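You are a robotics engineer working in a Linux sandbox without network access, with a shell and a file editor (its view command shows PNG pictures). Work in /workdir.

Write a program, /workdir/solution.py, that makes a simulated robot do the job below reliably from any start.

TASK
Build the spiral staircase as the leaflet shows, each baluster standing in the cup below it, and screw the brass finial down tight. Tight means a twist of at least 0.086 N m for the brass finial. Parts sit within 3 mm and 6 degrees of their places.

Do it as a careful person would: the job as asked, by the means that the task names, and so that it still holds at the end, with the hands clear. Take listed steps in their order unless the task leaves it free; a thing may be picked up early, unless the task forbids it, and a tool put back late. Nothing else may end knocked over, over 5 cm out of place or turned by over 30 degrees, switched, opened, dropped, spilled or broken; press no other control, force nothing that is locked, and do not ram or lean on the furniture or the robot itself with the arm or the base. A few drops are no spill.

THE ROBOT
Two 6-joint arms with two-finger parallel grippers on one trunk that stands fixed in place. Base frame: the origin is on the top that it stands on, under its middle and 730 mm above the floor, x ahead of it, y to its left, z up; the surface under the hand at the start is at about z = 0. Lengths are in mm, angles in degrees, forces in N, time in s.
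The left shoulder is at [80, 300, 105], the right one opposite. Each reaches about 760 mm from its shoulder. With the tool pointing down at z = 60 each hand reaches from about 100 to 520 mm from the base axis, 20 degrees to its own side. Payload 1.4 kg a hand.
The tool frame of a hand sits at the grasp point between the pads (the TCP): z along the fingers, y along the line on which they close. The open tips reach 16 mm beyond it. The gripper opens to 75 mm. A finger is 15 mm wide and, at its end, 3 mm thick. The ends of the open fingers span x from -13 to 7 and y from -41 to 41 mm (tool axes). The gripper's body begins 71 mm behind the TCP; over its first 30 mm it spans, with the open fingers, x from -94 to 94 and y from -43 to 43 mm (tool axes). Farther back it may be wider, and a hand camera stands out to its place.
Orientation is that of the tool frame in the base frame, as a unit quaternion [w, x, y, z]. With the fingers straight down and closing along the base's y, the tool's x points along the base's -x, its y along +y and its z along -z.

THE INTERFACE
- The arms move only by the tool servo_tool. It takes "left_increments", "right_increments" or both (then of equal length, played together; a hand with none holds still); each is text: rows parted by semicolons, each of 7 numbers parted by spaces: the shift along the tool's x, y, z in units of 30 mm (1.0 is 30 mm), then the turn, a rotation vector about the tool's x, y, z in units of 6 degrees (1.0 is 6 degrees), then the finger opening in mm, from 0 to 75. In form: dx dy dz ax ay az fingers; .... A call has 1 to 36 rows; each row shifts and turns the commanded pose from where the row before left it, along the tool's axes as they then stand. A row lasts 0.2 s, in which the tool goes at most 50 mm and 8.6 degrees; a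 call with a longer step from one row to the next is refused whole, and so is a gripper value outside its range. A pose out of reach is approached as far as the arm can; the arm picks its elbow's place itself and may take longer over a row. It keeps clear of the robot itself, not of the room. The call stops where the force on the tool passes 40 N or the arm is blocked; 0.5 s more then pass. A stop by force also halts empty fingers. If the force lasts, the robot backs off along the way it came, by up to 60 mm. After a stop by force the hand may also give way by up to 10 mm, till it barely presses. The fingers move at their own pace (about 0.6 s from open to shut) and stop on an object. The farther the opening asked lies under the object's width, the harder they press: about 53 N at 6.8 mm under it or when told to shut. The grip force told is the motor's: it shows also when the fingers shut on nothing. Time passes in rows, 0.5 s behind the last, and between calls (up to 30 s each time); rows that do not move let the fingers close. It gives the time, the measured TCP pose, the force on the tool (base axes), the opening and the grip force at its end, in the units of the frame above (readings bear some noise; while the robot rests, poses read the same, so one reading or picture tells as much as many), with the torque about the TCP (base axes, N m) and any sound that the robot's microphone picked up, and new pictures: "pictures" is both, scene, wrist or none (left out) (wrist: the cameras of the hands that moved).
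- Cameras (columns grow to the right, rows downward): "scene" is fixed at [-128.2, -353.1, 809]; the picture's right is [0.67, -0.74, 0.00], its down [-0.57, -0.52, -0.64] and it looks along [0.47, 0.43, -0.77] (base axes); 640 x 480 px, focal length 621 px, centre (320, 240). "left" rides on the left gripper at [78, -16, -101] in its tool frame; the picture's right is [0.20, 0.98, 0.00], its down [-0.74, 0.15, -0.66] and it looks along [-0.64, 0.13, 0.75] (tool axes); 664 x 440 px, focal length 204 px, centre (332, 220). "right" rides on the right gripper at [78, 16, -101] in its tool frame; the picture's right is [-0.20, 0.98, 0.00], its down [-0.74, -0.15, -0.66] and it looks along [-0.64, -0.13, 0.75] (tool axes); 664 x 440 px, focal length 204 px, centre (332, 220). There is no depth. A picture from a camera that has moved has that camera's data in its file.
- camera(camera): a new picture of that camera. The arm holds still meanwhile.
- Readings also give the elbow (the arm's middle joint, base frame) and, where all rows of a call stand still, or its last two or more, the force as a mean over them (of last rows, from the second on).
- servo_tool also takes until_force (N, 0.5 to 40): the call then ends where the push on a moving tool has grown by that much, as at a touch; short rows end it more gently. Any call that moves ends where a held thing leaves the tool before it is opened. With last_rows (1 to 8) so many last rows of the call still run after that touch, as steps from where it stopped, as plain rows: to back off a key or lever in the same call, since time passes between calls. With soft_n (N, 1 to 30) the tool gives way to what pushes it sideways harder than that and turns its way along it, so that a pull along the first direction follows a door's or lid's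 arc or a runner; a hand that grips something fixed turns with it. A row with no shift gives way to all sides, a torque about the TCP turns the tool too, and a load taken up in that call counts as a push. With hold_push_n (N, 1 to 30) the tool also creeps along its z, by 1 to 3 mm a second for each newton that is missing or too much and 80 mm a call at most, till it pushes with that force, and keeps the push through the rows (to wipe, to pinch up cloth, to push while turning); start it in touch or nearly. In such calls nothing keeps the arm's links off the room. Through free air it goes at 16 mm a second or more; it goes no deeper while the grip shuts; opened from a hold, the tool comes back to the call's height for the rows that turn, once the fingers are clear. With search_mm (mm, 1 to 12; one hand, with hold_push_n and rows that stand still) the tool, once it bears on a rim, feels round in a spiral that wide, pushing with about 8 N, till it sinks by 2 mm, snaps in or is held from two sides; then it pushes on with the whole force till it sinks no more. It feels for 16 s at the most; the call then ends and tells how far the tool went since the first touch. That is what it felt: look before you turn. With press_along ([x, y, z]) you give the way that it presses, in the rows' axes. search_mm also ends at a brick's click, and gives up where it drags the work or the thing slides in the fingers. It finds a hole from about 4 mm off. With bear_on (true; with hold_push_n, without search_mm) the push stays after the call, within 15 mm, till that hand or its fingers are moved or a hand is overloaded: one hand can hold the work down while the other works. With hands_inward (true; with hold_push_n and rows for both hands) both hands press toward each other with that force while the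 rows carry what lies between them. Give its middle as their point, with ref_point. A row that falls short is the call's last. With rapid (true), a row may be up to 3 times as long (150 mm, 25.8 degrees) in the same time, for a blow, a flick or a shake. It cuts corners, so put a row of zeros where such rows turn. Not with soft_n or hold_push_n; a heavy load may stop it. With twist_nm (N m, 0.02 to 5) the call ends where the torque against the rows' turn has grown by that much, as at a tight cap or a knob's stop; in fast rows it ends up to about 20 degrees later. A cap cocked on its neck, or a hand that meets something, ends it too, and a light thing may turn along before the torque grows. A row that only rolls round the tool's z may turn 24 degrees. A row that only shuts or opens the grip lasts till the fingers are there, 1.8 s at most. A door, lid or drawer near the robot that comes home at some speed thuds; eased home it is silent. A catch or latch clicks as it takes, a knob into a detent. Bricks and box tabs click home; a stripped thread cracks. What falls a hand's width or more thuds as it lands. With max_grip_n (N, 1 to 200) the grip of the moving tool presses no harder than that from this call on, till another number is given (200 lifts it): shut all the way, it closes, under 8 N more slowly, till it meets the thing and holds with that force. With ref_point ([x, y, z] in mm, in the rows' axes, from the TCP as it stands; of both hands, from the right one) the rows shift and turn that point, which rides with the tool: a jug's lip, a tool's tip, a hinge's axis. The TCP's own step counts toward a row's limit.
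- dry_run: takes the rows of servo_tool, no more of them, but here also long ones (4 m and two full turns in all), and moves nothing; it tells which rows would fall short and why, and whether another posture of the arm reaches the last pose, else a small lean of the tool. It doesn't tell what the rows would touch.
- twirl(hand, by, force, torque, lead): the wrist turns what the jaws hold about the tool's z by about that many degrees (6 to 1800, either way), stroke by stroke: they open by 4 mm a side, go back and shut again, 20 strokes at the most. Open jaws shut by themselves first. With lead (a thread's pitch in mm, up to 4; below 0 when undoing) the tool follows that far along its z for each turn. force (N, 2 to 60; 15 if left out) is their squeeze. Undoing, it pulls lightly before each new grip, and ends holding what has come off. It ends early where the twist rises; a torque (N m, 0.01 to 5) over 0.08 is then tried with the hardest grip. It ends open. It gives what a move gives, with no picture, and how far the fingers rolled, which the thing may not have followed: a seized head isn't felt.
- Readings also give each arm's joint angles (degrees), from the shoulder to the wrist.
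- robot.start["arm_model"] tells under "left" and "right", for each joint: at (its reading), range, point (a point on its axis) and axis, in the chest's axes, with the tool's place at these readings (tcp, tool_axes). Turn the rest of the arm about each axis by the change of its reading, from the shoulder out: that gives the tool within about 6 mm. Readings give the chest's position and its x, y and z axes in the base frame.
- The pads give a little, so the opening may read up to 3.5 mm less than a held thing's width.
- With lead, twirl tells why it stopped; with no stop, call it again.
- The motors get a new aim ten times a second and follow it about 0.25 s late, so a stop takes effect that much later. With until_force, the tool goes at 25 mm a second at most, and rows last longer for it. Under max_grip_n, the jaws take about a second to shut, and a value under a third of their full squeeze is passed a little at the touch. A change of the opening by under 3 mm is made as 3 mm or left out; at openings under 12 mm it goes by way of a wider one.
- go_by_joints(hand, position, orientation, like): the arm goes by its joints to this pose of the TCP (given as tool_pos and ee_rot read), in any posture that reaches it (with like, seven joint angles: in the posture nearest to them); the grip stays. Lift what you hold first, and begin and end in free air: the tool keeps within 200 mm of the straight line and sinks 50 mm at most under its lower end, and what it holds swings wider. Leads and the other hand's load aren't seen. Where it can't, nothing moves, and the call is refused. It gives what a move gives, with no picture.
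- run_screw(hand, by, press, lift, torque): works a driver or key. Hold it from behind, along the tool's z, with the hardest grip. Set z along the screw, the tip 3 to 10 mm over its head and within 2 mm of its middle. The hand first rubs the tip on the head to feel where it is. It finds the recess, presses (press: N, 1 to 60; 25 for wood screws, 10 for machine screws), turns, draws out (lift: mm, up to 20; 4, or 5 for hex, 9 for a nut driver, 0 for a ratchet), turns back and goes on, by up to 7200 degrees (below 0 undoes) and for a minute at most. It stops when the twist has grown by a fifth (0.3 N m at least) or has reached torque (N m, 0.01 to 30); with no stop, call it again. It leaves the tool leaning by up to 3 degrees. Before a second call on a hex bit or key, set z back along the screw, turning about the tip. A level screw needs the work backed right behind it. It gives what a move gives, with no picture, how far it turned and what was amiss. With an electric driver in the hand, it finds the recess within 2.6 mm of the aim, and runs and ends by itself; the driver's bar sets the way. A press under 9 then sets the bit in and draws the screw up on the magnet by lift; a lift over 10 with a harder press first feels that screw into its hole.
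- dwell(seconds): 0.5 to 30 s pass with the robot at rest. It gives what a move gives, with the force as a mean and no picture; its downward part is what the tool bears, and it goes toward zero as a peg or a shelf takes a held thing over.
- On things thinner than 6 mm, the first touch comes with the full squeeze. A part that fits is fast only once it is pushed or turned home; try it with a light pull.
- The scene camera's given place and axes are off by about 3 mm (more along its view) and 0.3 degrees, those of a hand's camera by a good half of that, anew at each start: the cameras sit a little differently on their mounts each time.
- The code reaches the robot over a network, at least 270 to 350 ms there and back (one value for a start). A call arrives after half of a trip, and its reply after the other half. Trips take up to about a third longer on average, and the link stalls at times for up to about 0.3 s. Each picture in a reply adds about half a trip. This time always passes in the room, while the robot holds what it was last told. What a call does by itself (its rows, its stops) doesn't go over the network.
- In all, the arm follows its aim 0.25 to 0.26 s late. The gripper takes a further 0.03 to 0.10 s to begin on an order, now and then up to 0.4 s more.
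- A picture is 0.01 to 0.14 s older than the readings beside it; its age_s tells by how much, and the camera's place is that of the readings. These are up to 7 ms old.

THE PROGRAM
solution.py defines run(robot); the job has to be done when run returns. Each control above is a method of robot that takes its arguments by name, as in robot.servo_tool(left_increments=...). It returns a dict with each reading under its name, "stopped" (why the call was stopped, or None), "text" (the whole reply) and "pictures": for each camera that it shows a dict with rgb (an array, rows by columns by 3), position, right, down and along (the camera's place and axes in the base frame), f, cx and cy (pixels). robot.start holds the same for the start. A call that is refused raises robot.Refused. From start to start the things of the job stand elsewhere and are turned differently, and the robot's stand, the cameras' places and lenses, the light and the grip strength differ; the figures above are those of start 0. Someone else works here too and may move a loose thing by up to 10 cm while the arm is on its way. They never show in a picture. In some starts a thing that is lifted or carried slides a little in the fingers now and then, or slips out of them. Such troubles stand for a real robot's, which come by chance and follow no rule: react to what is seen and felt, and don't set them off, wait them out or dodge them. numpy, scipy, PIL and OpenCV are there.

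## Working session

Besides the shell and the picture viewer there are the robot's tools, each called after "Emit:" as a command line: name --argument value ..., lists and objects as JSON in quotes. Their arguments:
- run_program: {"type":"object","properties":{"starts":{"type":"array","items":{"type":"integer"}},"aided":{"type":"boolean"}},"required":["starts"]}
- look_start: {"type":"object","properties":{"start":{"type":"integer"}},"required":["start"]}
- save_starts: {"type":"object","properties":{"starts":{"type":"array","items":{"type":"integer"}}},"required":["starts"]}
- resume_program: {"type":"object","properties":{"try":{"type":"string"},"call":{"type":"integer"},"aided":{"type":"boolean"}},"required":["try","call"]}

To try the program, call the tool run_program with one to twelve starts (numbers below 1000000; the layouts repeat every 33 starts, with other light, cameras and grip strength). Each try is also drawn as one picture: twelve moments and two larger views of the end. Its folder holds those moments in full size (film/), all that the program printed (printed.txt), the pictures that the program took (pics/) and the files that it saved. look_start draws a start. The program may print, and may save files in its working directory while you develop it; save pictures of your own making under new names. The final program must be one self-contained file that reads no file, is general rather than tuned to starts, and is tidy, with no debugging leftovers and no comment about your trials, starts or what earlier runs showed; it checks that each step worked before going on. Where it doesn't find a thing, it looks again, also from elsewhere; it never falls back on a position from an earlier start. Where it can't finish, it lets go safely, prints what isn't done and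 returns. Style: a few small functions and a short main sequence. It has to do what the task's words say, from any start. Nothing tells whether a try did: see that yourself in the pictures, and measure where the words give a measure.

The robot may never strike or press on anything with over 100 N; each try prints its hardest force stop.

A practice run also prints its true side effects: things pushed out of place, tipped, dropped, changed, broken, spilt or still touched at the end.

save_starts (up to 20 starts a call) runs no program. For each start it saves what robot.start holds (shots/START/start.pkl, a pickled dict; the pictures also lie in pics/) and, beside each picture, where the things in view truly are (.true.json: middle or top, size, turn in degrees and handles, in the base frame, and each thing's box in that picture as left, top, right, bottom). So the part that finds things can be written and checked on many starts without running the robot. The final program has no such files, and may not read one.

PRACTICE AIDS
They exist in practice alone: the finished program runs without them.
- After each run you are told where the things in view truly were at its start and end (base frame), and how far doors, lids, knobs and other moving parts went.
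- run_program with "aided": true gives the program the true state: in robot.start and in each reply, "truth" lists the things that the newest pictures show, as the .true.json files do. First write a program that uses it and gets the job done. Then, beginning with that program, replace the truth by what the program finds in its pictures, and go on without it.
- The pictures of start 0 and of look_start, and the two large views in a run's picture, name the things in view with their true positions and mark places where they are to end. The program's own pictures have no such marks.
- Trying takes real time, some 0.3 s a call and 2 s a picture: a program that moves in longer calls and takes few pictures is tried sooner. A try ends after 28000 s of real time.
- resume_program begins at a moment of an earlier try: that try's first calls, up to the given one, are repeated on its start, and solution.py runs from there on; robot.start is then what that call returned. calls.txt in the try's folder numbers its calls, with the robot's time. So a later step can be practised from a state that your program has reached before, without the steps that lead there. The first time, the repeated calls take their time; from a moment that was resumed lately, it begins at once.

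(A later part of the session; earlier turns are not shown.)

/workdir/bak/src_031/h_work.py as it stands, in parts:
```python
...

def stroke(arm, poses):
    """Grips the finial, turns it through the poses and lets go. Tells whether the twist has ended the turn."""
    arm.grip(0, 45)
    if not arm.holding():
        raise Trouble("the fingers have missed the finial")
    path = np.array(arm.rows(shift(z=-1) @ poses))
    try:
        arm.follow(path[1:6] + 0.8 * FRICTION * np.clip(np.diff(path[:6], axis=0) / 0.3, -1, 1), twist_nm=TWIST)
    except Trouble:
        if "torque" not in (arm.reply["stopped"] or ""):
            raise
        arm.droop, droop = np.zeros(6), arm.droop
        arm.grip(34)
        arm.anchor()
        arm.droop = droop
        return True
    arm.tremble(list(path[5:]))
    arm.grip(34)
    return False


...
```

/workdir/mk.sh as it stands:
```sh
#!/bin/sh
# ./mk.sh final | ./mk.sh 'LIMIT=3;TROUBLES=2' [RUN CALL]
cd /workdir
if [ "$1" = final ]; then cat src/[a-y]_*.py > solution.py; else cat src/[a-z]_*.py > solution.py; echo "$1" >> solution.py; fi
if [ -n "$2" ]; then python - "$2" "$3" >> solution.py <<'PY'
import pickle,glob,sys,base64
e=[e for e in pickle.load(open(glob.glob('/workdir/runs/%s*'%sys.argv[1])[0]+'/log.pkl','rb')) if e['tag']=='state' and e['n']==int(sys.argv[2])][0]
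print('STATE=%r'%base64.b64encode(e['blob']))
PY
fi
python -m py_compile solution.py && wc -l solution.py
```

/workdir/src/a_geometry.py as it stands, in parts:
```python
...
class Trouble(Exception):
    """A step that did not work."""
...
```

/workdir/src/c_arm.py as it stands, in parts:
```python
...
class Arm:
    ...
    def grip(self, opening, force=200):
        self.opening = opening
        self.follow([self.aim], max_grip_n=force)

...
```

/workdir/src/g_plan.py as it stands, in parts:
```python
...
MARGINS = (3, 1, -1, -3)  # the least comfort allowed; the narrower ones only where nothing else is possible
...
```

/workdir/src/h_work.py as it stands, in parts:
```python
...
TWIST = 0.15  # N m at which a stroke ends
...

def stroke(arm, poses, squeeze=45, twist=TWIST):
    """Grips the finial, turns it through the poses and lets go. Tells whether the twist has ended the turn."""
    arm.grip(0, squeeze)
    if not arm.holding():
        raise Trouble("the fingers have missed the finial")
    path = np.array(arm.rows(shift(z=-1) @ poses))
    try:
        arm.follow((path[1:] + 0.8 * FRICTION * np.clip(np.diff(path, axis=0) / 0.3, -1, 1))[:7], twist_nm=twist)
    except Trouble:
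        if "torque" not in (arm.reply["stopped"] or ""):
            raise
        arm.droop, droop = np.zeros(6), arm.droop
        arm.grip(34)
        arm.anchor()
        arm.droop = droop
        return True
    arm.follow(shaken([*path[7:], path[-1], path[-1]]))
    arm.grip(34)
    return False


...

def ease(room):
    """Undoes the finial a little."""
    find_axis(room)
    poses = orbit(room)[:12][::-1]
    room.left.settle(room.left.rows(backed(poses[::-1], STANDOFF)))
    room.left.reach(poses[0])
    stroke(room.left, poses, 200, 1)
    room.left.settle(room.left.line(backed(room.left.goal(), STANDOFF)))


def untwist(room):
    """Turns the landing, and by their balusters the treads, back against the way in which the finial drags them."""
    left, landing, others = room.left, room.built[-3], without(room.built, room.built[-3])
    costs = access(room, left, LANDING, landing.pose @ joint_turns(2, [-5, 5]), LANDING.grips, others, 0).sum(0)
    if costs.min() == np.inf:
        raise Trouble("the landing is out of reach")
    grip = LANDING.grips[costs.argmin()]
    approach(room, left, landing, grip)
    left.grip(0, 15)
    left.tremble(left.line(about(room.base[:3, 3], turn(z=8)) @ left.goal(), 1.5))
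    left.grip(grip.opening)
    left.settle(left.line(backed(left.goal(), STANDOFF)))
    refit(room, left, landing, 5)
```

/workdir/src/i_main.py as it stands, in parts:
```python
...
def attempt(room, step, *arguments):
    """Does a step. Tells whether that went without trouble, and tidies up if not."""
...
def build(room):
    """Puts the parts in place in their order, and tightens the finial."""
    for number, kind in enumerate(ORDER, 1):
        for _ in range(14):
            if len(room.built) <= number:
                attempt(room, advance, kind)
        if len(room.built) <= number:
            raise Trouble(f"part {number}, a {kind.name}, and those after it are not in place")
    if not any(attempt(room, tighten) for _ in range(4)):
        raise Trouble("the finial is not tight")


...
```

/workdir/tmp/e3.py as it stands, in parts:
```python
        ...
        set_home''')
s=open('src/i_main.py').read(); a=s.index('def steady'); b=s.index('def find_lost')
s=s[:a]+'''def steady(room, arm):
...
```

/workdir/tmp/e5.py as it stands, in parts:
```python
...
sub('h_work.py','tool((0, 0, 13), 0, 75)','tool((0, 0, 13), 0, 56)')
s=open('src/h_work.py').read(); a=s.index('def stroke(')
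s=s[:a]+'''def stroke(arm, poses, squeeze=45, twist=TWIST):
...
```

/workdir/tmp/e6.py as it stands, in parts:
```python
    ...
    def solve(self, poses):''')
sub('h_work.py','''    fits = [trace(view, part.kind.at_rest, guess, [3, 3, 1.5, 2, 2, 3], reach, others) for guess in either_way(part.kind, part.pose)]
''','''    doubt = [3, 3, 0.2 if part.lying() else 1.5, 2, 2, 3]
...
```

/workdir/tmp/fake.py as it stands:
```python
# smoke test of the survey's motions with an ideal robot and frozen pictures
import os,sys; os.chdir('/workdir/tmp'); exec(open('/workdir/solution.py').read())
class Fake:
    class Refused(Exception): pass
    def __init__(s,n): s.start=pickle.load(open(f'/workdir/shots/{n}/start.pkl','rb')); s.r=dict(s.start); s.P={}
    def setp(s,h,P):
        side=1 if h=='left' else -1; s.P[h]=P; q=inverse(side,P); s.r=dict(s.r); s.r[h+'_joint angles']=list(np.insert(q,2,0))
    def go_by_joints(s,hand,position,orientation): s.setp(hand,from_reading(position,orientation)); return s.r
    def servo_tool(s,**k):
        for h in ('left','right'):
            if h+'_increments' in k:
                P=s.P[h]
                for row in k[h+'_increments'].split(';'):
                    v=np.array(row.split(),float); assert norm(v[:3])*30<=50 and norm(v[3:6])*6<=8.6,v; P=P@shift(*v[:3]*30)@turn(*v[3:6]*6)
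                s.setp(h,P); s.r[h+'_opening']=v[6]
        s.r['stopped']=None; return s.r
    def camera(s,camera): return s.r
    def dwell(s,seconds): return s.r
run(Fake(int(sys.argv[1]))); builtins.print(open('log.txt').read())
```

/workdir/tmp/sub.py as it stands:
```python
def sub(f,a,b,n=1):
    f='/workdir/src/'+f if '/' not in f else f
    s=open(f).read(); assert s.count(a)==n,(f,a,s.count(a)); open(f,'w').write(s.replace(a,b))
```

```bash
cd /workdir; cut -c1-200 runs/035_start26/log.txt | head -120; cat tmp/plan_d.txt tmp/plan_e.txt | cut -c1-420
```

```text
 574  1551 STEP 11 finial cpu 1 mem 102
 574  1551 take  left finial@[243. 367.   4.] ~b-180/-75 False
 578  1560    refit True finial [224.8 367.2   9.5] y172 T[221 364   9] y67 t93 lag[-0.6 -0.3 -0.4] Lf0.59 Lf0.66
 580  1565    refit True finial [226.  368.9   9.9] y175 T[221 364   9] y67 t93 lag[-0.9 -0.5 -0.8] Lf0.47 Lf0.62
 580  1565 Trouble: the finial lies the other way round.
 580  1565 steady  left
 581  1567 steady  right
 582  1568 STEP 11 finial cpu 1 mem 109
 582  1568 take  left finial@[210. 371.  15.] b0/90 False
 586  1575    refit True finial [227.3 366.3  10.2] y176 T[221 364   9] y67 t93 lag[ 0.5 -0.7 -1. ] Lf0.64 Lf0.53
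 588  1580    refit True finial [227.1 366.8  10.8] y176 T[221 364   9] y67 t93 lag[ 0.2 -0.4  0. ] Lf0.79 Lf0.52
 590  1584    refit True finial [225.7 367.4  13.1] y-178 T[221 364   9] y67 t93 lag[-1.2  0.1 -1.6] Lf0.82 Lf0.50
 596  1604    took hand[ 0.8 -0.1  1.3][-0.6 -0.2  0. ] w16.6 Lf0.74
 596  1604 STEP 11 finial cpu 2 mem 111
 596  1604 thread   -90.0
 601  1618    sight [ 0.2 -2.5 23.5] a-90.2 hand[ 0.9 -0.2  1.3][ 0.3 -0.3  0.1] w16.6 lag[ 0.5  0.3 -0.1] Lf0.68 Ls0.89 base [312.1 115.3] T[304 113 109] y-167 t0
 605  1629    sight [ 0.4  0.1 15.4] a-90.1 hand[ 1.2 -0.3  0.8][ 0.2 -3.8 -0.1] w16.6 lag[-0.2 -0.7 -2.6] Lf0.82 Ls0.91 base [311.3 114.4] T[304 113 109] y-167 t0
 607  1636    sight [0.2 0.  3.2] a-89.9 hand[-0.5 -1.6 -2.9][-0.6 -7.5 -0.7] w16.6 lag[0.9 0.3 2.8] Lf0.79 Ls0.93 base [310.5 114.9] T[304 113 109] y-167 t0
 610  1642    accept True [0.6 0.  4.6] [ -2.6  -2.3 -89.9] finial [311.1 116.4 227.8] y-61 T[304 113 229] y104 t0 Lf0.83 Ls0.82
 610  1642 STEP 12 cpu 2 mem 121
 610  1642 tighten 
 618  1667    axis gap 4.9 finial [312.5 115.  223. ] y29 T[304 113 229] y104 t0 T[304 113 109] y-167 t0 Lf0.65 Ls1.00 Lf0.90 Ls1.00
 618  1667    STACK find_axis [304.0, 113.0] -167.0 p48:-79/0 t117:1/2 t134:0/2 t152:0/2 l169:0/2 s179:-101/0 f229:104/0
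 624  1684    stroke 19 False lag[ 0.9 -0.1  1.7]
 629  1701    stroke 19 False lag[0.7 1.4 0.6]
 634  1718    stroke 19 False lag[ 0.6  0.4 -0.2]
 639  1735    stroke 19 False lag[ 0.3 -0.3  0.1]
 644  1753    stroke 19 False lag[ 0.7  0.8 -0.5]
 654  1790    axis gap 3.0 finial [311.9 114.7 223. ] y29 T[304 113 227] y-70 t0 T[304 113 109] y-167 t0 Lf0.73 Ls1.00 Lf0.93 Ls1.00
 654  1790    STACK find_axis [304.0, 113.0] -167.0 p48:-79/0 t117:1/2 t134:1/2 t152:0/2 l169:0/2 s179:-101/0 f227:-70/0
 659  1804    stroke 19 False lag[ 1.   0.  -0.5]
 664  1822    stroke 19 False lag[ 1.3  1.6 -2.6]
 669  1838    stroke 19 False lag[ 1.1  0.6 -2.4]
 674  1856    stroke 19 False lag[ 1.3  1.1 -2.5]
 679  1872    stroke 19 False lag[ 1.   1.4 -1.2]
 689  1908    axis gap 1.9 finial [312.1 114.7 223. ] y29 T[304 113 226] y124 t0 T[304 113 109] y-167 t0 Lf0.75 Ls1.00 Lf0.97 Ls1.00
 689  1908    STACK find_axis [304.0, 113.0] -167.0 p48:-79/0 t118:1/2 t135:1/2 t152:1/2 l169:1/2 s179:-100/1 f226:124/0
 694  1923    stroke 19 False lag[ 0.7  0.2 -0.1]
 699  1940    stroke 19 False lag[ 0.5  0.6 -0.1]
 704  1957    stroke 19 False lag[ 1.   1.8 -1.3]
 709  1974    stroke 19 False lag[ 0.7  0.8 -1.3]
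 714  1992    stroke 19 False lag[ 0.9  1.2 -1.1]
 724  2028    axis gap 0.9 finial [312.6 115.  223. ] y29 T[304 113 224] y-36 t0 T[304 113 109] y-167 t0 Lf0.81 Ls1.00 Lf0.90 Ls1.00
 724  2028    STACK find_axis [304.0, 113.0] -167.0 p48:-79/0 t118:1/2 t135:1/2 t152:1/2 l169:1/2 s179:-100/1 f224:-36/0
 729  2043    stroke 19 False lag[ 0.5  0.7 -0.6]
 734  2060    stroke 19 False lag[ 0.3  1.2 -1.5]
 739  2077    stroke 19 False lag[ 0.3  0.5 -1.7]
 744  2094    stroke 19 False lag[-0.   0.8 -2.1]
 749  2111    stroke 19 False lag[ 1.2  0.5 -2.4]
 759  2147    axis gap -0.9 finial [312.4 115.5 223. ] y29 T[304 113 223] y152 t0 T[304 113 109] y-167 t0 Lf0.79 Ls1.00 Lf0.95 Ls1.00
 759  2147    STACK find_axis [304.0, 113.0] -167.0 p48:-79/0 t118:0/1 t135:0/1 t152:-1/1 l169:-1/1 s178:-104/0 f223:152/0
 764  2162    stroke 19 False lag[ 0.7  0.1 -0.5]
 767  2174   !! servo_tool stopped in row 7 (left hand): the torque grew by the amount asked; the commanded pose is n {}
 769  2176    stroke 19 True lag[1.  1.3 0.4]
 772  2185   !! servo_tool stopped in row 6 (left hand): the torque grew by the amount asked; the commanded pose is n {}
 774  2188    stroke 19 True lag[-0.6  1.  -2.7]
 784  2222    axis gap -1.0 finial [312.8 115.2 223. ] y29 T[304 113 223] y7 t0 T[304 113 109] y-167 t0 Lf0.82 Ls0.89 Lf0.92 Ls1.00
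 784  2222    STACK find_axis [304.0, 113.0] -167.0 p48:-79/0 t118:-2/0 t135:-3/0 t152:-3/0 l169:-4/0 s178:-107/0 f223:7/0
 784  2222 EXP ease
 784  2222 STEP 12 cpu 7 mem 121
 792  2246    axis gap -1.0 finial [312.4 114.9 223. ] y29 T[304 113 223] y7 t0 T[304 113 109] y-167 t0 Lf0.76 Ls0.96 Lf0.93 Ls1.00
 792  2246    STACK find_axis [304.0, 113.0] -167.0 p48:-79/0 t118:-2/0 t135:-3/0 t152:-3/0 l169:-4/0 s178:-107/0 f223:7/0
 798  2264    stroke 12 False lag[-1.1 -0.3 -0.1]
 799  2268 EXP g
 799  2268 STEP 12 cpu 8 mem 121
 803  2277    refit True landing [349.  116.6 169.1] y-34 T[340 114 169] y-33 t0 lag[ 0.3  0.3 -2.6] Ll0.91
 805  2282    refit True landing [348.9 116.1 169.2] y-34 T[340 114 169] y-33 t0 lag[ 0.3  0.1 -1.3] Ll0.96
 808  2290    refit True landing [348.4 115.3 169.1] y-34 T[340 114 169] y-33 t0 lag[-0.5 -0.9  1. ] Ll0.98
 814  2307    refit True landing [349.  117.2 169.2] y-32 T[340 116 169] y-31 t0 lag[-0.3 -0.3  0.2] Ll0.99
 814  2307    STACK untwist [304.0, 113.0] -167.0 t84:0/0 t101:0/0 t118:0/0 t135:0/0 t152:0/0 l169:1/0 s178:-102/0 f223:72/0
 814  2307 EXP g
 814  2307 STEP 12 cpu 8 mem 121
 814  2307 tighten 
 822  2330    axis gap -0.8 finial [312.1 115.3 223. ] y29 T[304 113 223] y72 t0 T[304 113 109] y-167 t0 Lf0.74 Ls1.00 Lf0.93 Ls1.00
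 822  2330    STACK find_axis [304.0, 113.0] -167.0 p48:-79/0 t118:0/0 t135:0/0 t152:0/0 l169:1/0 s178:-102/0 f223:72/0
 827  2346    stroke 19 False lag[ 0.8  0.3 -0.4]
 830  2356   !! servo_tool stopped in row 3 (left hand): the torque grew by the amount asked; the commanded pose is n {}
 832  2358    stroke 19 True lag[-0.4  1.3 -1.8]
 835  2364   !! servo_tool stopped in row 2 (left hand): the torque grew by the amount asked; the commanded pose is n {}
 837  2367    stroke 19 True lag[-0.6  2.4 -0.3]
 847  2400    axis gap -0.9 finial [312.2 115.  223. ] y29 T[304 113 223] y2 t0 T[304 113 109] y-167 t0 Lf0.84 Ls0.89 Lf0.90 Ls1.00
 847  2400    STACK find_axis [304.0, 113.0] -167.0 p48:-79/0 t118:-2/0 t135:-3/0 t152:-3/0 l169:-3/0 s178:-107/0 f223:2/0
 847  2400 EXP g
 847  2400 STEP 12 cpu 9 mem 121
 851  2409    refit True landing [349.8 114.6 168.5] y-36 T[340 113 169] y-35 t0 lag[ 0.7  0.6 -0.5] Ll0.93
 853  2414    refit True landing [348.8 114.4 168.7] y-36 T[340 113 169] y-35 t0 lag[-0.5 -0.1 -1.9] Ll0.98
 855  2419    refit True landing [348.8 114.2 169.3] y-36 T[340 113 169] y-35 t0 lag[ 0.1  0.4 -0.6] Ll0.99
 861  2436    refit True landing [349.1 117.2 169.2] y-32 T[340 116 169] y-31 t0 lag[ 0.2 -0.9 -1.2] Ll0.99
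 861  2436    STACK untwist [304.0, 113.0] -167.0 t84:-1/0 t101:-1/0 t118:-1/0 t135:0/0 t152:0/0 l169:1/0 s178:-103/0 f223:5/0
 861  2436 EXP g
 861  2436 STEP 12 cpu 10 mem 121
 861  2436 tighten 
 869  2459    axis gap -0.9 finial [312.2 114.7 223. ] y29 T[304 113 223] y5 t0 T[304 113 109] y-167 t0 Lf0.75 Ls1.00 Lf0.92 Ls1.00
 869  2459    STACK find_axis [304.0, 113.0] -167.0 p48:-79/0 t118:-1/0 t135:0/0 t152:0/0 l169:1/0 s178:-103/0 f223:5/0
 872  2467   !! servo_tool stopped in row 3 (left hand): the torque grew by the amount asked; the commanded pose is n {}
 874  2469    stroke 19 True lag[-0.5  2.3 -0.7]
 877  2476   !! servo_tool stopped in row 3 (left hand): the torque grew by the amount asked; the commanded pose is n {}
 879  2478    stroke 19 True lag[0.2 2.1 0.1]
 889  2511    axis gap -1.2 finial [312.5 115.1 223. ] y29 T[304 113 223] y5 t0 T[304 113 109] y-167 t0 Lf0.81 Ls1.00 Lf0.90 Ls1.00
 889  2511    STACK find_axis [304.0, 113.0] -167.0 p48:-79/0 t118:-1/0 t135:-1/0 t152:0/0 l169:0/0 s178:-104/0 f223:5/0
24 63 ne 0/40 d0 c0|tr 78/35 d0 c3|tr 78/50 d0 c3|tr 78/50 d0 c3|tr 78/50 d0 c2|tr m1 e-192/50 d150 c126 m1>b-65/50 d0|tr Sl(-102/5) -102/35 d80 c66>b-80/58 d0|tr e-12/40 d30 c74>-102/40 d0|la -216/50 d75 c68>-90/50 d0|sl 0/50 d0 c16|fi b-180/-75 d0 c31
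19 74 ne 0/40 d0 c0|tr 78/35 d0 c3|tr 78/50 d0 c3|tr -102/40 d160 c161>b-65/50 d60>78/50 d0|tr Sl(78/20) 78/50 d0 c2|tr m1 -102/35 d115 c146 m1>-102/50 d50 m1>h-30/62 d0|tr Sr(78/40) -102/35 d85 c66>b-80/58 d0|tr -102/40 d0 c4|la -203/50 d65 c35>-90/35 d0|sl 0/50 d0 c16|fi b0/105 d0 c29
27 37 ne ~0/40 d0 c0|tr 78/35 d0 c4|tr 78/40 d0 c3|tr 78/40 d0 c3|tr 78/35 d0 c2|tr 78/35 d0 c2|tr m1 -102/40 d75 c110 m1>h-30/62 d0|tr -102/35 d80 c65>b-65/68 d0|la -63/40 d0 c0|sl ~0/50 d0 c16|fi m1 Sl(~b-180/-120) b0/90 d0 c25
6 51 ne -|tr 78/35 d0 c3|tr 78/50 d0 c3|tr 78/50 d0 c3|tr 78/50 d0 c2|tr Sr(-102/5) 78/60 d0 c4|tr Sr(78/40) -102/35 d85 c66>b-80/58 d0|tr m-3 FAIL [array([633., -44.])]|la -90/35 d0 c0|sl -|fi b0/90 d0 c25
9 70 ne ~0/40 d0 c0|tr 78/35 d0 c4|tr 78/50 d0 c3|tr 78/50 d0 c3|tr b-65/50 d45 c88>78/50 d0|tr Sl(-102/-25) 78/50 d0 c2|tr Sl(h-150/-0) -102/35 d95 c66>b-65/68 d0|tr m-1 Sr(~78/60) -102/35 d60 c65>b-95/58 d0|la -243/35 d150 c70>-203/40 d75>-90/35 d0|sl 0/50 d0 c16|fi ~b0/105 d0 c25
23 49 ne 0/40 d0 c1|tr 78/40 d75 c44>-102/20 d0|tr 78/60 d55 c42>-102/5 d0|tr 78/35 d35 c46>78/5 d0|tr 78/35 d0 c3|tr Sr(-102/35) 78/50 d0 c2|tr Sl(h-150/-20) 78/40 d0 c1|tr m1 Sr(~78/60) 78/35 d0 c1|la -216/50 d180 c71>-90/50 d110>-23/50 d0|sl 0/50 d0 c16|fi b0/90 d0 c25
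32 48 ne ~0/40 d0 c0|tr 78/35 d0 c10|tr 78/50 d0 c3|tr 78/50 d0 c3|tr 78/40 d0 c2|tr 78/35 d0 c2|tr Sl(78/20) 78/50 d0 c1|tr m-3 Sl(78/60) Sl(78/35) -102/35 d90 c65>b-65/68 d0|la -203/50 d110 c37>-90/50 d0|sl ~0/50 d0 c16|fi b-180/-60 d0 c30
1 57 ne ~0/30 d0 c1|tr 78/35 d0 c4|tr -102/35 d0 c7|tr 78/50 d200 c78>78/5 d130>-102/20 d0|tr 78/35 d120 c75>b-140/50 d0|tr e-192/30 d50 c81>-102/35 d0|tr Sl(-102/-25) -102/35 d0 c2|tr m-1 Sr(h30/56) e-192/50 d30 c95>b-170/68 d0|la -63/50 d180 c114>-23/70 d120>90/60 d95>-243/60 d0|sl ~0/50 d0 c16|fi Sl(b0/120) b0/90 d0 c25
```

```bash
cd /workdir; python - <<'E'
exec(open('tmp/sub.py').read())
s=open('src/h_work.py').read()
a=s.index('def ease(room):'); b=s.index('def untwist(room):')
open('src/h_work.py','w').write(s[:a]+s[b:])
sub('h_work.py','def stroke(arm, poses, squeeze=45, twist=TWIST):','def stroke(arm, poses):')
sub('h_work.py','    arm.grip(0, squeeze)\n','    arm.grip(0, 45)\n')
sub('h_work.py','twist_nm=twist)','twist_nm=TWIST)')
sub('i_main.py','''    if not any(attempt(room, tighten) for _ in range(4)):
        raise Trouble("the finial is not tight")
''','''    for step in (tighten, untwist, tighten):
        if not any(attempt(room, step) for _ in range(4)) and step is tighten:
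            raise Trouble("the finial is not tight")
''')
E
export OMP_NUM_THREADS=1; ./mk.sh 'LIMIT=99;TROUBLES=9'; timeout 500 python tmp/fake.py 0 2>&1 | tail -5 | cut -c1-200; cp -r src bak/src_036
```

```text
1943 solution.py
built None real 4 troubles 0 ['Not done: the left camera does not make out the base.']
  38     0 study  left .. 10
 102     0 Not done: the left camera does not make out the base.
```

Emit:
run_program --starts '[0,1,2,3,4,7,9,10,14,18,24,25]' --aided true

```text
start 0: the program ran to its end; ended at 2116 s after 773 calls; force stops 0; side effects: none; picture: runs/036_start0/film.png
truly, at the start (base frame, mm): tiled stair base middle [373.0, 125.0, 109.0], turned -83.0 degrees; stair tread middle [270.0, -32.0, 42.0], turned -90.0 degrees; stair tread middle [245.0, -138.0, 38.0], turned -1.0 degrees; stair tread middle [362.0, -32.0, 42.0], turned -90.0 degrees; stair tread middle [110.0, -76.0, 35.0], turned 100.0 degrees; stair tread middle [454.0, -32.0, 42.0], turned -90.0 degrees; stair tread middle [606.0, -128.0, 35.0], turned 47.0 degrees; stair tread middle [419.0, 306.0, 36.0], turned -98.0 degrees; stair landing middle [109.0, 94.0, 33.0], turned 107.0 degrees; pole sleeve middle [242.0, 120.0, 33.0], turned -90.0 degrees; newel post middle [242.0, 70.0, 39.0], turned -90.0 degrees; brass finial middle [240.0, 227.0, 12.0], turned -90.0 degrees; glazed side panel middle [433.0, -294.0, 45.0], turned -90.0 degrees; glazed side panel middle [471.0, -294.0, 45.0], turned -90.0 degrees; glazed roof panel middle [352.0, -282.0, 9.0], turned -90.0 degrees; glazed roof panel middle [260.0, -282.0, 9.0], turned -90.0 degrees
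truly, at the end (base frame, mm): tiled stair base middle [374.0, 125.0, 109.0], turned -84.0 degrees; stair tread middle [349.0, 108.0, 50.0], turned -158.0 degrees; stair tread middle [402.0, 112.0, 117.0], turned -38.0 degrees; stair tread middle [376.0, 95.0, 84.0], turned -98.0 degrees; stair tread middle [405.0, 128.0, 134.0], turned -8.0 degrees; stair tread middle [391.0, 100.0, 100.0], turned -67.0 degrees; stair tread middle [399.0, 143.0, 152.0], turned 22.0 degrees; stair tread middle [361.0, 98.0, 67.0], turned -128.0 degrees; stair landing middle [375.0, 162.0, 169.0], turned 52.0 degrees; pole sleeve middle [373.0, 125.0, 179.0], turned -131.0 degrees; newel post middle [314.0, 138.0, 48.0], turned 3.0 degrees; brass finial middle [510.0, 155.0, 9.0], turned -144.0 degrees; glazed roof panel middle [260.0, -282.0, 9.0], turned -90.0 degrees; cactus house footing middle [320.0, -490.0, 56.0], turned -90.0 degrees; glazed roof panel middle [352.0, -282.0, 9.0], turned -90.0 degrees; glazed side panel middle [433.0, -294.0, 45.0], turned -90.0 degrees
built 10 real 2564 troubles 9 ['Trouble: neither hand can get at the next finial.']

start 1: the program ran to its end; ended at 1054 s after 355 calls; force stops 0; side effects: none; picture: runs/036_start1/film.png
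truly, at the start (base frame, mm): tiled stair base middle [376.0, 416.0, 109.0], turned 90.0 degrees; stair tread middle [270.0, 268.0, 42.0], turned -90.0 degrees; stair tread middle [144.0, 606.0, 35.0], turned 114.0 degrees; stair tread middle [365.0, 283.0, 40.0], turned 8.0 degrees; stair tread middle [142.0, 222.0, 35.0], turned 80.0 degrees; stair tread middle [454.0, 268.0, 42.0], turned -90.0 degrees; stair tread middle [460.0, 154.0, 42.0], turned -161.0 degrees; stair tread middle [111.0, 435.0, 35.0], turned -160.0 degrees; stair landing middle [369.0, 568.0, 42.0], turned 90.0 degrees; pole sleeve middle [242.0, 420.0, 33.0], turned -90.0 degrees; newel post middle [242.0, 370.0, 39.0], turned -90.0 degrees; brass finial middle [236.0, 627.0, 11.0], turned 82.0 degrees; door gable middle [435.0, -354.0, 74.0], turned 0.0 degrees; potting bench middle [312.0, -375.0, 22.0], turned -90.0 degrees; crested ridge middle [445.0, -190.0, 21.0], turned -90.0 degrees; cactus house footing middle [320.0, -190.0, 56.0], turned -90.0 degrees
truly, at the end (base frame, mm): tiled stair base middle [376.0, 416.0, 109.0], turned 90.0 degrees; stair tread middle [270.0, 268.0, 42.0], turned -90.0 degrees; stair tread middle [144.0, 606.0, 35.0], turned 114.0 degrees; stair tread middle [358.0, 286.0, 40.0], turned 4.0 degrees; stair tread middle [142.0, 222.0, 35.0], turned 80.0 degrees; stair tread middle [454.0, 268.0, 42.0], turned -90.0 degrees; stair tread middle [460.0, 154.0, 42.0], turned -161.0 degrees; stair tread middle [111.0, 435.0, 35.0], turned -160.0 degrees; stair landing middle [369.0, 568.0, 42.0], turned 90.0 degrees; pole sleeve middle [242.0, 420.0, 33.0], turned -90.0 degrees; newel post middle [428.0, 381.0, 25.0], turned 15.0 degrees; brass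 finial middle [236.0, 627.0, 11.0], turned 82.0 degrees; potting bench middle [312.0, -375.0, 22.0], turned -90.0 degrees; blue cactus planter middle [243.0, -331.0, 17.0], turned -87.0 degrees; door gable middle [435.0, -354.0, 74.0], turned 0.0 degrees; cactus house footing middle [320.0, -190.0, 56.0], turned -90.0 degrees
built 0 real 955 troubles 9 ['Trouble: neither hand can get at the next newel post.']

start 2: the program ran to its end; ended at 1574 s after 554 calls; force stops 0; side effects: none; picture: runs/036_start2/film.png
truly, at the start (base frame, mm): tiled stair base middle [359.0, 420.0, 109.0], turned -83.0 degrees; stair tread middle [222.0, 257.0, 38.0], turned -122.0 degrees; stair tread middle [97.0, 486.0, 35.0], turned 105.0 degrees; stair tread middle [362.0, 268.0, 42.0], turned -90.0 degrees; stair tread middle [324.0, 153.0, 40.0], turned -90.0 degrees; stair tread middle [454.0, 268.0, 42.0], turned -90.0 degrees; stair tread middle [603.0, 175.0, 35.0], turned 31.0 degrees; stair tread middle [181.0, 683.0, 35.0], turned -69.0 degrees; stair landing middle [397.0, 666.0, 33.0], turned 122.0 degrees; pole sleeve middle [242.0, 420.0, 33.0], turned -90.0 degrees; newel post middle [242.0, 370.0, 39.0], turned -90.0 degrees; brass finial middle [203.0, 581.0, 9.0], turned 21.0 degrees; door gable middle [435.0, -354.0, 74.0], turned 0.0 degrees; potting bench middle [312.0, -375.0, 22.0], turned -90.0 degrees; crested ridge middle [445.0, -190.0, 21.0], turned -90.0 degrees; cactus house footing middle [320.0, -190.0, 56.0], turned -90.0 degrees
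truly, at the end (base frame, mm): tiled stair base middle [359.0, 420.0, 109.0], turned -83.0 degrees; stair tread middle [388.0, 408.0, 118.0], turned -36.0 degrees; stair tread middle [347.0, 392.0, 67.0], turned -127.0 degrees; stair tread middle [377.0, 395.0, 101.0], turned -66.0 degrees; stair tread middle [390.0, 424.0, 135.0], turned -5.0 degrees; stair tread middle [363.0, 390.0, 84.0], turned -96.0 degrees; stair tread middle [603.0, 175.0, 35.0], turned 31.0 degrees; stair tread middle [335.0, 403.0, 50.0], turned -157.0 degrees; stair landing middle [397.0, 666.0, 33.0], turned 122.0 degrees; pole sleeve middle [242.0, 420.0, 33.0], turned -90.0 degrees; newel post middle [301.0, 432.0, 48.0], turned 155.0 degrees; brass finial middle [203.0, 581.0, 9.0], turned 21.0 degrees; cactus house footing middle [320.0, -190.0, 56.0], turned -90.0 degrees; blue cactus planter middle [243.0, -331.0, 17.0], turned -87.0 degrees; potting bench middle [312.0, -375.0, 22.0], turned -90.0 degrees; door gable middle [435.0, -354.0, 74.0], turned 0.0 degrees
built 7 real 1615 troubles 9 ['Trouble: neither hand can get at the next tread.']

start 3: the program ran to its end; ended at 3333 s after 1164 calls; force stops 0; side effects: none; picture: runs/036_start3/film.png
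truly, at the start (base frame, mm): tiled stair base middle [386.0, 533.0, 109.0], turned -70.0 degrees; stair tread middle [270.0, 368.0, 42.0], turned -90.0 degrees; stair tread middle [73.0, 457.0, 35.0], turned 2.0 degrees; stair tread middle [134.0, 578.0, 35.0], turned 131.0 degrees; stair tread middle [275.0, 257.0, 42.0], turned -84.0 degrees; stair tread middle [454.0, 376.0, 40.0], turned 22.0 degrees; stair tread middle [454.0, 271.0, 42.0], turned -90.0 degrees; stair tread middle [182.0, 796.0, 35.0], turned 30.0 degrees; stair landing middle [415.0, 705.0, 34.0], turned -172.0 degrees; pole sleeve middle [242.0, 520.0, 33.0], turned -90.0 degrees; newel post middle [242.0, 470.0, 39.0], turned -90.0 degrees; brass finial middle [151.0, 454.0, 9.0], turned -165.0 degrees; potting bench middle [312.0, -275.0, 22.0], turned -90.0 degrees; door gable middle [435.0, -254.0, 74.0], turned 0.0 degrees; blue cactus planter middle [243.0, -231.0, 17.0], turned -87.0 degrees; cactus house footing middle [320.0, -90.0, 56.0], turned -90.0 degrees
truly, at the end (base frame, mm): tiled stair base middle [426.0, 524.0, 109.0], turned -70.0 degrees; stair tread middle [456.0, 518.0, 118.0], turned -23.0 degrees; stair tread middle [455.0, 534.0, 135.0], turned 7.0 degrees; stair tread middle [449.0, 504.0, 101.0], turned -53.0 degrees; stair tread middle [420.0, 494.0, 68.0], turned -115.0 degrees; stair tread middle [446.0, 547.0, 152.0], turned 37.0 degrees; stair tread middle [406.0, 501.0, 51.0], turned -145.0 degrees; stair tread middle [436.0, 495.0, 84.0], turned -84.0 degrees; stair landing middle [418.0, 559.0, 169.0], turned 68.0 degrees; pole sleeve middle [426.0, 523.0, 178.0], turned -134.0 degrees; newel post middle [365.0, 522.0, 48.0], turned 160.0 degrees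; brass finial middle [426.0, 524.0, 223.0], turned 104.0 degrees; potting bench middle [312.0, -275.0, 22.0], turned -90.0 degrees; blue cactus planter middle [243.0, -231.0, 17.0], turned -87.0 degrees; door gable middle [435.0, -254.0, 74.0], turned 0.0 degrees; glazed roof panel middle [260.0, 118.0, 9.0], turned -90.0 degrees
built 11 real 4586 troubles 5 ['The staircase is built and the finial is tight.']

start 4: the program ran to its end; ended at 2917 s after 987 calls; force stops 0; side effects: none; picture: runs/036_start4/film.png
truly, at the start (base frame, mm): tiled stair base middle [354.0, 216.0, 109.0], turned -97.0 degrees; stair tread middle [170.0, 255.0, 35.0], turned -81.0 degrees; stair tread middle [171.0, 152.0, 35.0], turned -61.0 degrees; stair tread middle [362.0, 68.0, 42.0], turned -90.0 degrees; stair tread middle [362.0, -29.0, 42.0], turned -90.0 degrees; stair tread middle [454.0, 68.0, 42.0], turned -90.0 degrees; stair tread middle [515.0, -44.0, 37.0], turned 36.0 degrees; stair tread middle [156.0, 414.0, 35.0], turned -133.0 degrees; stair landing middle [429.0, 437.0, 35.0], turned 106.0 degrees; pole sleeve middle [242.0, 220.0, 33.0], turned -90.0 degrees; newel post middle [242.0, 170.0, 39.0], turned -90.0 degrees; brass finial middle [482.0, 155.0, 9.0], turned 27.0 degrees; glazed side panel middle [433.0, -194.0, 45.0], turned -90.0 degrees; glazed side panel middle [471.0, -194.0, 45.0], turned -90.0 degrees; crested ridge middle [445.0, -390.0, 21.0], turned -90.0 degrees; cactus house footing middle [320.0, -390.0, 56.0], turned -90.0 degrees
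truly, at the end (base frame, mm): tiled stair base middle [354.0, 216.0, 109.0], turned -97.0 degrees; stair tread middle [378.0, 198.0, 118.0], turned -49.0 degrees; stair tread middle [366.0, 189.0, 101.0], turned -80.0 degrees; stair tread middle [326.0, 206.0, 51.0], turned -172.0 degrees; stair tread middle [350.0, 187.0, 84.0], turned -111.0 degrees; stair tread middle [336.0, 193.0, 68.0], turned -142.0 degrees; stair tread middle [384.0, 213.0, 135.0], turned -19.0 degrees; stair tread middle [382.0, 228.0, 152.0], turned 10.0 degrees; stair landing middle [363.0, 251.0, 169.0], turned 41.0 degrees; pole sleeve middle [354.0, 217.0, 178.0], turned -105.0 degrees; newel post middle [299.0, 242.0, 48.0], turned -134.0 degrees; brass finial middle [354.0, 216.0, 223.0], turned 172.0 degrees; cactus house footing middle [320.0, -390.0, 56.0], turned -90.0 degrees; blue cactus planter middle [243.0, -531.0, 17.0], turned -87.0 degrees; crested ridge middle [445.0, -390.0, 21.0], turned -90.0 degrees; potting bench middle [312.0, -575.0, 22.0], turned -90.0 degrees
built 11 real 3903 troubles 4 ['The staircase is built and the finial is tight.']

start 7: the program ran to its end; ended at 1619 s after 585 calls; force stops 0; side effects: none; picture: runs/036_start7/film.png
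truly, at the start (base frame, mm): tiled stair base middle [396.0, 115.0, 109.0], turned -91.0 degrees; stair tread middle [225.0, 12.0, 36.0], turned -1.0 degrees; stair tread middle [136.0, 125.0, 35.0], turned 115.0 degrees; stair tread middle [362.0, -32.0, 42.0], turned -90.0 degrees; stair tread middle [240.0, -137.0, 38.0], turned 95.0 degrees; stair tread middle [454.0, -32.0, 42.0], turned -90.0 degrees; stair tread middle [463.0, -123.0, 40.0], turned 41.0 degrees; stair tread middle [224.0, 306.0, 40.0], turned -74.0 degrees; stair landing middle [438.0, 273.0, 33.0], turned 155.0 degrees; pole sleeve middle [242.0, 120.0, 33.0], turned -90.0 degrees; newel post middle [242.0, 70.0, 39.0], turned -90.0 degrees; brass finial middle [322.0, 278.0, 14.0], turned 153.0 degrees; glazed side panel middle [433.0, -294.0, 45.0], turned -90.0 degrees; glazed side panel middle [471.0, -294.0, 45.0], turned -90.0 degrees; glazed roof panel middle [352.0, -282.0, 9.0], turned -90.0 degrees; glazed roof panel middle [260.0, -282.0, 9.0], turned -90.0 degrees
truly, at the end (base frame, mm): tiled stair base middle [396.0, 115.0, 109.0], turned -91.0 degrees; stair tread middle [422.0, 98.0, 118.0], turned -44.0 degrees; stair tread middle [395.0, 84.0, 84.0], turned -104.0 degrees; stair tread middle [380.0, 89.0, 67.0], turned -134.0 degrees; stair tread middle [410.0, 87.0, 101.0], turned -74.0 degrees; stair tread middle [369.0, 100.0, 50.0], turned -165.0 degrees; stair tread middle [427.0, 114.0, 135.0], turned -14.0 degrees; stair tread middle [170.0, 47.0, 4.0], turned 35.0 degrees; stair landing middle [438.0, 273.0, 33.0], turned 155.0 degrees; pole sleeve middle [242.0, 120.0, 33.0], turned -90.0 degrees; newel post middle [338.0, 135.0, 48.0], turned -130.0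 degrees; brass finial middle [322.0, 278.0, 14.0], turned 153.0 degrees; glazed roof panel middle [260.0, -282.0, 9.0], turned -90.0 degrees; glazed roof panel middle [352.0, -282.0, 9.0], turned -90.0 degrees; glazed side panel middle [433.0, -294.0, 45.0], turned -90.0 degrees; glazed side panel middle [471.0, -294.0, 45.0], turned -90.0 degrees
built 7 real 1804 troubles 9 ['Trouble: neither hand can get at the next tread.']

start 9: the program ran to its end; ended at 779 s after 290 calls; force stops 0; side effects: stair tread is still touched; picture: runs/036_start9/film.png
truly, at the start (base frame, mm): tiled stair base middle [376.0, 112.0, 109.0], turned -98.0 degrees; stair tread middle [270.0, -32.0, 42.0], turned -90.0 degrees; stair tread middle [171.0, 71.0, 35.0], turned 7.0 degrees; stair tread middle [362.0, -32.0, 42.0], turned -90.0 degrees; stair tread middle [376.0, -147.0, 42.0], turned 2.0 degrees; stair tread middle [454.0, -32.0, 42.0], turned -90.0 degrees; stair tread middle [585.0, -184.0, 35.0], turned -156.0 degrees; stair tread middle [153.0, 190.0, 35.0], turned 116.0 degrees; stair landing middle [235.0, 326.0, 39.0], turned -179.0 degrees; pole sleeve middle [242.0, 120.0, 33.0], turned -90.0 degrees; newel post middle [242.0, 70.0, 39.0], turned -90.0 degrees; brass finial middle [161.0, -18.0, 9.0], turned 116.0 degrees; glazed side panel middle [433.0, -294.0, 45.0], turned -90.0 degrees; glazed side panel middle [471.0, -294.0, 45.0], turned -90.0 degrees; glazed roof panel middle [352.0, -282.0, 9.0], turned -90.0 degrees; glazed roof panel middle [260.0, -282.0, 9.0], turned -90.0 degrees
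truly, at the end (base frame, mm): tiled stair base middle [376.0, 112.0, 109.0], turned -98.0 degrees; stair tread middle [171.0, 71.0, 35.0], turned 7.0 degrees; stair tread middle [371.0, 82.0, 84.0], turned -111.0 degrees; stair tread middle [376.0, -157.0, 244.0], turned 17.0 degrees; stair tread middle [585.0, -184.0, 35.0], turned -156.0 degrees; stair tread middle [153.0, 190.0, 35.0], turned 116.0 degrees; stair landing middle [235.0, 326.0, 39.0], turned -179.0 degrees; brass finial middle [161.0, -18.0, 9.0], turned 116.0 degrees; glazed side panel middle [433.0, -294.0, 45.0], turned -90.0 degrees; glazed roof panel middle [260.0, -282.0, 9.0], turned -90.0 degrees; glazed side panel middle [471.0, -294.0, 45.0], turned -90.0 degrees; glazed roof panel middle [352.0, -282.0, 9.0], turned -90.0 degrees; cactus house footing middle [320.0, -490.0, 56.0], turned -90.0 degrees; crested ridge middle [445.0, -490.0, 21.0], turned -90.0 degrees; blue cactus planter middle [243.0, -631.0, 17.0], turned -87.0 degrees; potting bench middle [312.0, -675.0, 22.0], turned -90.0 degrees
built 4 real 884 troubles 9 ['Trouble: there is no place for the tread.']

start 10: the program ran to its end; ended at 2738 s after 965 calls; force stops 0; side effects: none; picture: runs/036_start10/film.png
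truly, at the start (base frame, mm): tiled stair base middle [413.0, 134.0, 109.0], turned -88.0 degrees; stair tread middle [142.0, 95.0, 35.0], turned -177.0 degrees; stair tread middle [236.0, -108.0, 38.0], turned -97.0 degrees; stair tread middle [234.0, 208.0, 38.0], turned -132.0 degrees; stair tread middle [362.0, -129.0, 42.0], turned -90.0 degrees; stair tread middle [454.0, -32.0, 42.0], turned -90.0 degrees; stair tread middle [478.0, -136.0, 42.0], turned -126.0 degrees; stair tread middle [338.0, 403.0, 35.0], turned -52.0 degrees; stair landing middle [441.0, 346.0, 33.0], turned 59.0 degrees; pole sleeve middle [242.0, 120.0, 33.0], turned -90.0 degrees; newel post middle [242.0, 70.0, 39.0], turned -90.0 degrees; brass finial middle [124.0, 1.0, 9.0], turned -127.0 degrees; glazed side panel middle [433.0, -294.0, 45.0], turned -90.0 degrees; glazed side panel middle [471.0, -294.0, 45.0], turned -90.0 degrees; glazed roof panel middle [352.0, -282.0, 9.0], turned -90.0 degrees; glazed roof panel middle [260.0, -282.0, 9.0], turned -90.0 degrees
truly, at the end (base frame, mm): tiled stair base middle [413.0, 137.0, 109.0], turned -88.0 degrees; stair tread middle [439.0, 152.0, 152.0], turned 19.0 degrees; stair tread middle [398.0, 111.0, 68.0], turned -132.0 degrees; stair tread middle [443.0, 137.0, 135.0], turned -11.0 degrees; stair tread middle [414.0, 107.0, 84.0], turned -101.0 degrees; stair tread middle [387.0, 122.0, 51.0], turned -162.0 degrees; stair tread middle [440.0, 122.0, 118.0], turned -41.0 degrees; stair tread middle [429.0, 111.0, 101.0], turned -71.0 degrees; stair landing middle [416.0, 173.0, 169.0], turned 50.0 degrees; pole sleeve middle [413.0, 137.0, 178.0], turned -110.0 degrees; newel post middle [354.0, 153.0, 48.0],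 turned -89.0 degrees; brass finial middle [413.0, 137.0, 223.0], turned 116.0 degrees; glazed roof panel middle [260.0, -282.0, 9.0], turned -90.0 degrees; cactus house footing middle [320.0, -490.0, 56.0], turned -90.0 degrees; glazed roof panel middle [352.0, -282.0, 9.0], turned -90.0 degrees; glazed side panel middle [433.0, -294.0, 45.0], turned -90.0 degrees
built 11 real 3493 troubles 1 ['The staircase is built and the finial is tight.']

start 14: the program ran to its end; ended at 1919 s after 695 calls; force stops 0; side effects: stair tread is still touched; picture: runs/036_start14/film.png
truly, at the start (base frame, mm): tiled stair base middle [389.0, 121.0, 109.0], turned -90.0 degrees; stair tread middle [270.0, -32.0, 42.0], turned -90.0 degrees; stair tread middle [270.0, -129.0, 42.0], turned -90.0 degrees; stair tread middle [99.0, -85.0, 35.0], turned 3.0 degrees; stair tread middle [362.0, -129.0, 42.0], turned -90.0 degrees; stair tread middle [379.0, -36.0, 40.0], turned 157.0 degrees; stair tread middle [469.0, -140.0, 41.0], turned 29.0 degrees; stair tread middle [169.0, 199.0, 35.0], turned -30.0 degrees; stair landing middle [280.0, 277.0, 38.0], turned 111.0 degrees; pole sleeve middle [242.0, 120.0, 33.0], turned -90.0 degrees; newel post middle [242.0, 70.0, 39.0], turned -90.0 degrees; brass finial middle [188.0, -19.0, 9.0], turned -161.0 degrees; glazed side panel middle [433.0, -294.0, 45.0], turned -90.0 degrees; glazed side panel middle [471.0, -294.0, 45.0], turned -90.0 degrees; glazed roof panel middle [352.0, -282.0, 9.0], turned -90.0 degrees; glazed roof panel middle [260.0, -282.0, 9.0], turned -90.0 degrees
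truly, at the end (base frame, mm): tiled stair base middle [443.0, 58.0, 118.0], turned -151.0 degrees; stair tread middle [417.0, 42.0, 92.0], turned -166.0 degrees; stair tread middle [421.0, 68.0, 56.0], turned 134.0 degrees; stair tread middle [440.0, 28.0, 130.0], turned -107.0 degrees; stair tread middle [415.0, 55.0, 74.0], turned 164.0 degrees; stair tread middle [466.0, 47.0, 171.0], turned -46.0 degrees; stair tread middle [455.0, 33.0, 147.0], turned -77.0 degrees; stair tread middle [426.0, 32.0, 111.0], turned -136.0 degrees; stair landing middle [280.0, 277.0, 38.0], turned 111.0 degrees; pole sleeve middle [242.0, 120.0, 33.0], turned -90.0 degrees; newel post middle [435.0, 113.0, 50.0], turned 173.0 degrees; brass finial middle [188.0, -19.0, 9.0], turned -161.0 degrees; staircase leaflet middle [649.0, 155.0, 133.0], turned -89.0 degrees; glazed roof panel middle [260.0, -282.0, 9.0], turned -90.0 degrees; cactus house footing middle [320.0, -490.0, 56.0], turned -90.0 degrees; glazed roof panel middle [352.0, -282.0, 9.0], turned -90.0 degrees
built 7 real 2376 troubles 9 ['Trouble: the tread sticks on the pole.']

start 18: the program ran to its end; ended at 2934 s after 1001 calls; force stops 0; side effects: none; picture: runs/036_start18/film.png
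truly, at the start (base frame, mm): tiled stair base middle [402.0, 122.0, 109.0], turned -3.0 degrees; stair tread middle [270.0, -32.0, 42.0], turned -90.0 degrees; stair tread middle [270.0, -129.0, 42.0], turned -90.0 degrees; stair tread middle [157.0, 100.0, 35.0], turned -50.0 degrees; stair tread middle [367.0, -27.0, 40.0], turned 17.0 degrees; stair tread middle [98.0, -20.0, 35.0], turned 74.0 degrees; stair tread middle [500.0, -102.0, 37.0], turned 17.0 degrees; stair tread middle [282.0, 375.0, 35.0], turned 93.0 degrees; stair landing middle [235.0, 254.0, 38.0], turned -93.0 degrees; pole sleeve middle [242.0, 120.0, 33.0], turned -90.0 degrees; newel post middle [242.0, 70.0, 39.0], turned -90.0 degrees; brass finial middle [295.0, 59.0, 9.0], turned -36.0 degrees; glazed side panel middle [433.0, -294.0, 45.0], turned -90.0 degrees; glazed side panel middle [471.0, -294.0, 45.0], turned -90.0 degrees; glazed roof panel middle [352.0, -282.0, 9.0], turned -90.0 degrees; glazed roof panel middle [260.0, -282.0, 9.0], turned -90.0 degrees
truly, at the end (base frame, mm): stair tread middle [432.0, 119.0, 84.0], turned -17.0 degrees; stair tread middle [418.0, 146.0, 118.0], turned 45.0 degrees; stair tread middle [429.0, 135.0, 101.0], turned 14.0 degrees; stair tread middle [404.0, 152.0, 135.0], turned 74.0 degrees; stair tread middle [389.0, 149.0, 152.0], turned 104.0 degrees; stair landing middle [366.0, 128.0, 169.0], turned 134.0 degrees; pole sleeve middle [401.0, 121.0, 178.0], turned -94.0 degrees; brass finial middle [402.0, 122.0, 223.0], turned 35.0 degrees; glazed roof panel middle [260.0, -282.0, 9.0], turned -90.0 degrees; cactus house footing middle [320.0, -490.0, 56.0], turned -90.0 degrees; glazed roof panel middle [352.0, -282.0,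 9.0], turned -90.0 degrees; glazed side panel middle [433.0, -294.0, 45.0], turned -90.0 degrees; glazed side panel middle [471.0, -294.0, 45.0], turned -90.0 degrees; crested ridge middle [445.0, -490.0, 21.0], turned -90.0 degrees; blue cactus planter middle [243.0, -631.0, 17.0], turned -87.0 degrees; potting bench middle [312.0, -675.0, 22.0], turned -90.0 degrees
built 11 real 3759 troubles 2 ['The staircase is built and the finial is tight.']

start 24: the program ran to its end; ended at 2928 s after 1037 calls; force stops 0; side effects: none; picture: runs/036_start24/film.png
truly, at the start (base frame, mm): tiled stair base middle [354.0, 100.0, 109.0], turned -89.0 degrees; stair tread middle [259.0, -46.0, 40.0], turned 175.0 degrees; stair tread middle [82.0, -100.0, 35.0], turned 49.0 degrees; stair tread middle [362.0, -32.0, 42.0], turned -90.0 degrees; stair tread middle [144.0, 83.0, 35.0], turned -58.0 degrees; stair tread middle [454.0, -32.0, 42.0], turned -90.0 degrees; stair tread middle [454.0, -129.0, 42.0], turned -90.0 degrees; stair tread middle [227.0, 336.0, 37.0], turned 50.0 degrees; stair landing middle [445.0, 333.0, 33.0], turned -87.0 degrees; pole sleeve middle [242.0, 120.0, 33.0], turned -90.0 degrees; newel post middle [242.0, 70.0, 39.0], turned -90.0 degrees; brass finial middle [141.0, 162.0, 9.0], turned 82.0 degrees; glazed side panel middle [433.0, -294.0, 45.0], turned -90.0 degrees; glazed side panel middle [471.0, -294.0, 45.0], turned -90.0 degrees; glazed roof panel middle [352.0, -282.0, 9.0], turned -90.0 degrees; glazed roof panel middle [260.0, -282.0, 9.0], turned -90.0 degrees
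truly, at the end (base frame, mm): tiled stair base middle [354.0, 101.0, 109.0], turned -89.0 degrees; stair tread middle [327.0, 87.0, 51.0], turned -164.0 degrees; stair tread middle [380.0, 87.0, 118.0], turned -42.0 degrees; stair tread middle [338.0, 75.0, 68.0], turned -133.0 degrees; stair tread middle [384.0, 102.0, 135.0], turned -11.0 degrees; stair tread middle [354.0, 71.0, 84.0], turned -103.0 degrees; stair tread middle [369.0, 75.0, 101.0], turned -72.0 degrees; stair tread middle [379.0, 117.0, 152.0], turned 19.0 degrees; stair landing middle [357.0, 137.0, 169.0], turned 49.0 degrees; pole sleeve middle [353.0, 101.0, 178.0], turned -143.0 degrees; newel post middle [295.0, 119.0, 48.0], turned -108.0 degrees; brass finial middle [354.0, 101.0, 223.0], turned 118.0 degrees; glazed roof panel middle [260.0, -282.0, 9.0], turned -90.0 degrees; cactus house footing middle [320.0, -490.0, 56.0], turned -90.0 degrees; glazed roof panel middle [352.0, -282.0, 9.0], turned -90.0 degrees; glazed side panel middle [433.0, -294.0, 45.0], turned -90.0 degrees
built 11 real 3815 troubles 6 ['The staircase is built and the finial is tight.']

start 25: the program ran to its end; ended at 2763 s after 948 calls; force stops 1, the hardest at 40 N; side effects: none; picture: runs/036_start25/film.png
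truly, at the start (base frame, mm): tiled stair base middle [357.0, 325.0, 109.0], turned 180.0 degrees; stair tread middle [155.0, 149.0, 35.0], turned -163.0 degrees; stair tread middle [270.0, 71.0, 42.0], turned -90.0 degrees; stair tread middle [362.0, 168.0, 42.0], turned -90.0 degrees; stair tread middle [149.0, 386.0, 35.0], turned -162.0 degrees; stair tread middle [454.0, 168.0, 42.0], turned -90.0 degrees; stair tread middle [530.0, 18.0, 35.0], turned 101.0 degrees; stair tread middle [294.0, 582.0, 35.0], turned 164.0 degrees; stair landing middle [456.0, 517.0, 33.0], turned -121.0 degrees; newel post middle [242.0, 270.0, 39.0], turned -90.0 degrees; brass finial middle [340.0, 76.0, 14.0], turned -4.0 degrees; crested ridge middle [445.0, -290.0, 21.0], turned -90.0 degrees; cactus house footing middle [320.0, -290.0, 56.0], turned -90.0 degrees; door gable middle [435.0, -454.0, 74.0], turned 0.0 degrees; glazed side panel middle [433.0, -94.0, 45.0], turned -90.0 degrees; potting bench middle [312.0, -475.0, 22.0], turned -90.0 degrees
truly, at the end (base frame, mm): tiled stair base middle [408.0, 332.0, 109.0], turned 179.0 degrees; stair tread middle [392.0, 306.0, 118.0], turned -133.0 degrees; stair tread middle [382.0, 348.0, 67.0], turned 135.0 degrees; stair tread middle [382.0, 318.0, 101.0], turned -164.0 degrees; stair tread middle [408.0, 302.0, 135.0], turned -103.0 degrees; stair tread middle [378.0, 333.0, 84.0], turned 166.0 degrees; stair tread middle [423.0, 306.0, 152.0], turned -73.0 degrees; stair tread middle [394.0, 359.0, 51.0], turned 104.0 degrees; stair landing middle [444.0, 327.0, 169.0], turned -43.0 degrees; pole sleeve middle [408.0, 332.0, 178.0], turned 178.0 degrees; newel post middle [427.0, 390.0, 48.0], turned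 -177.0 degrees; brass finial middle [408.0, 332.0, 223.0], turned 136.0 degrees; blue cactus planter middle [243.0, -431.0, 17.0], turned -87.0 degrees; cactus house footing middle [320.0, -290.0, 56.0], turned -90.0 degrees; potting bench middle [312.0, -475.0, 22.0], turned -90.0 degrees; door gable middle [435.0, -454.0, 74.0], turned 0.0 degrees
built 11 real 3411 troubles 4 ['The staircase is built and the finial is tight.']
```

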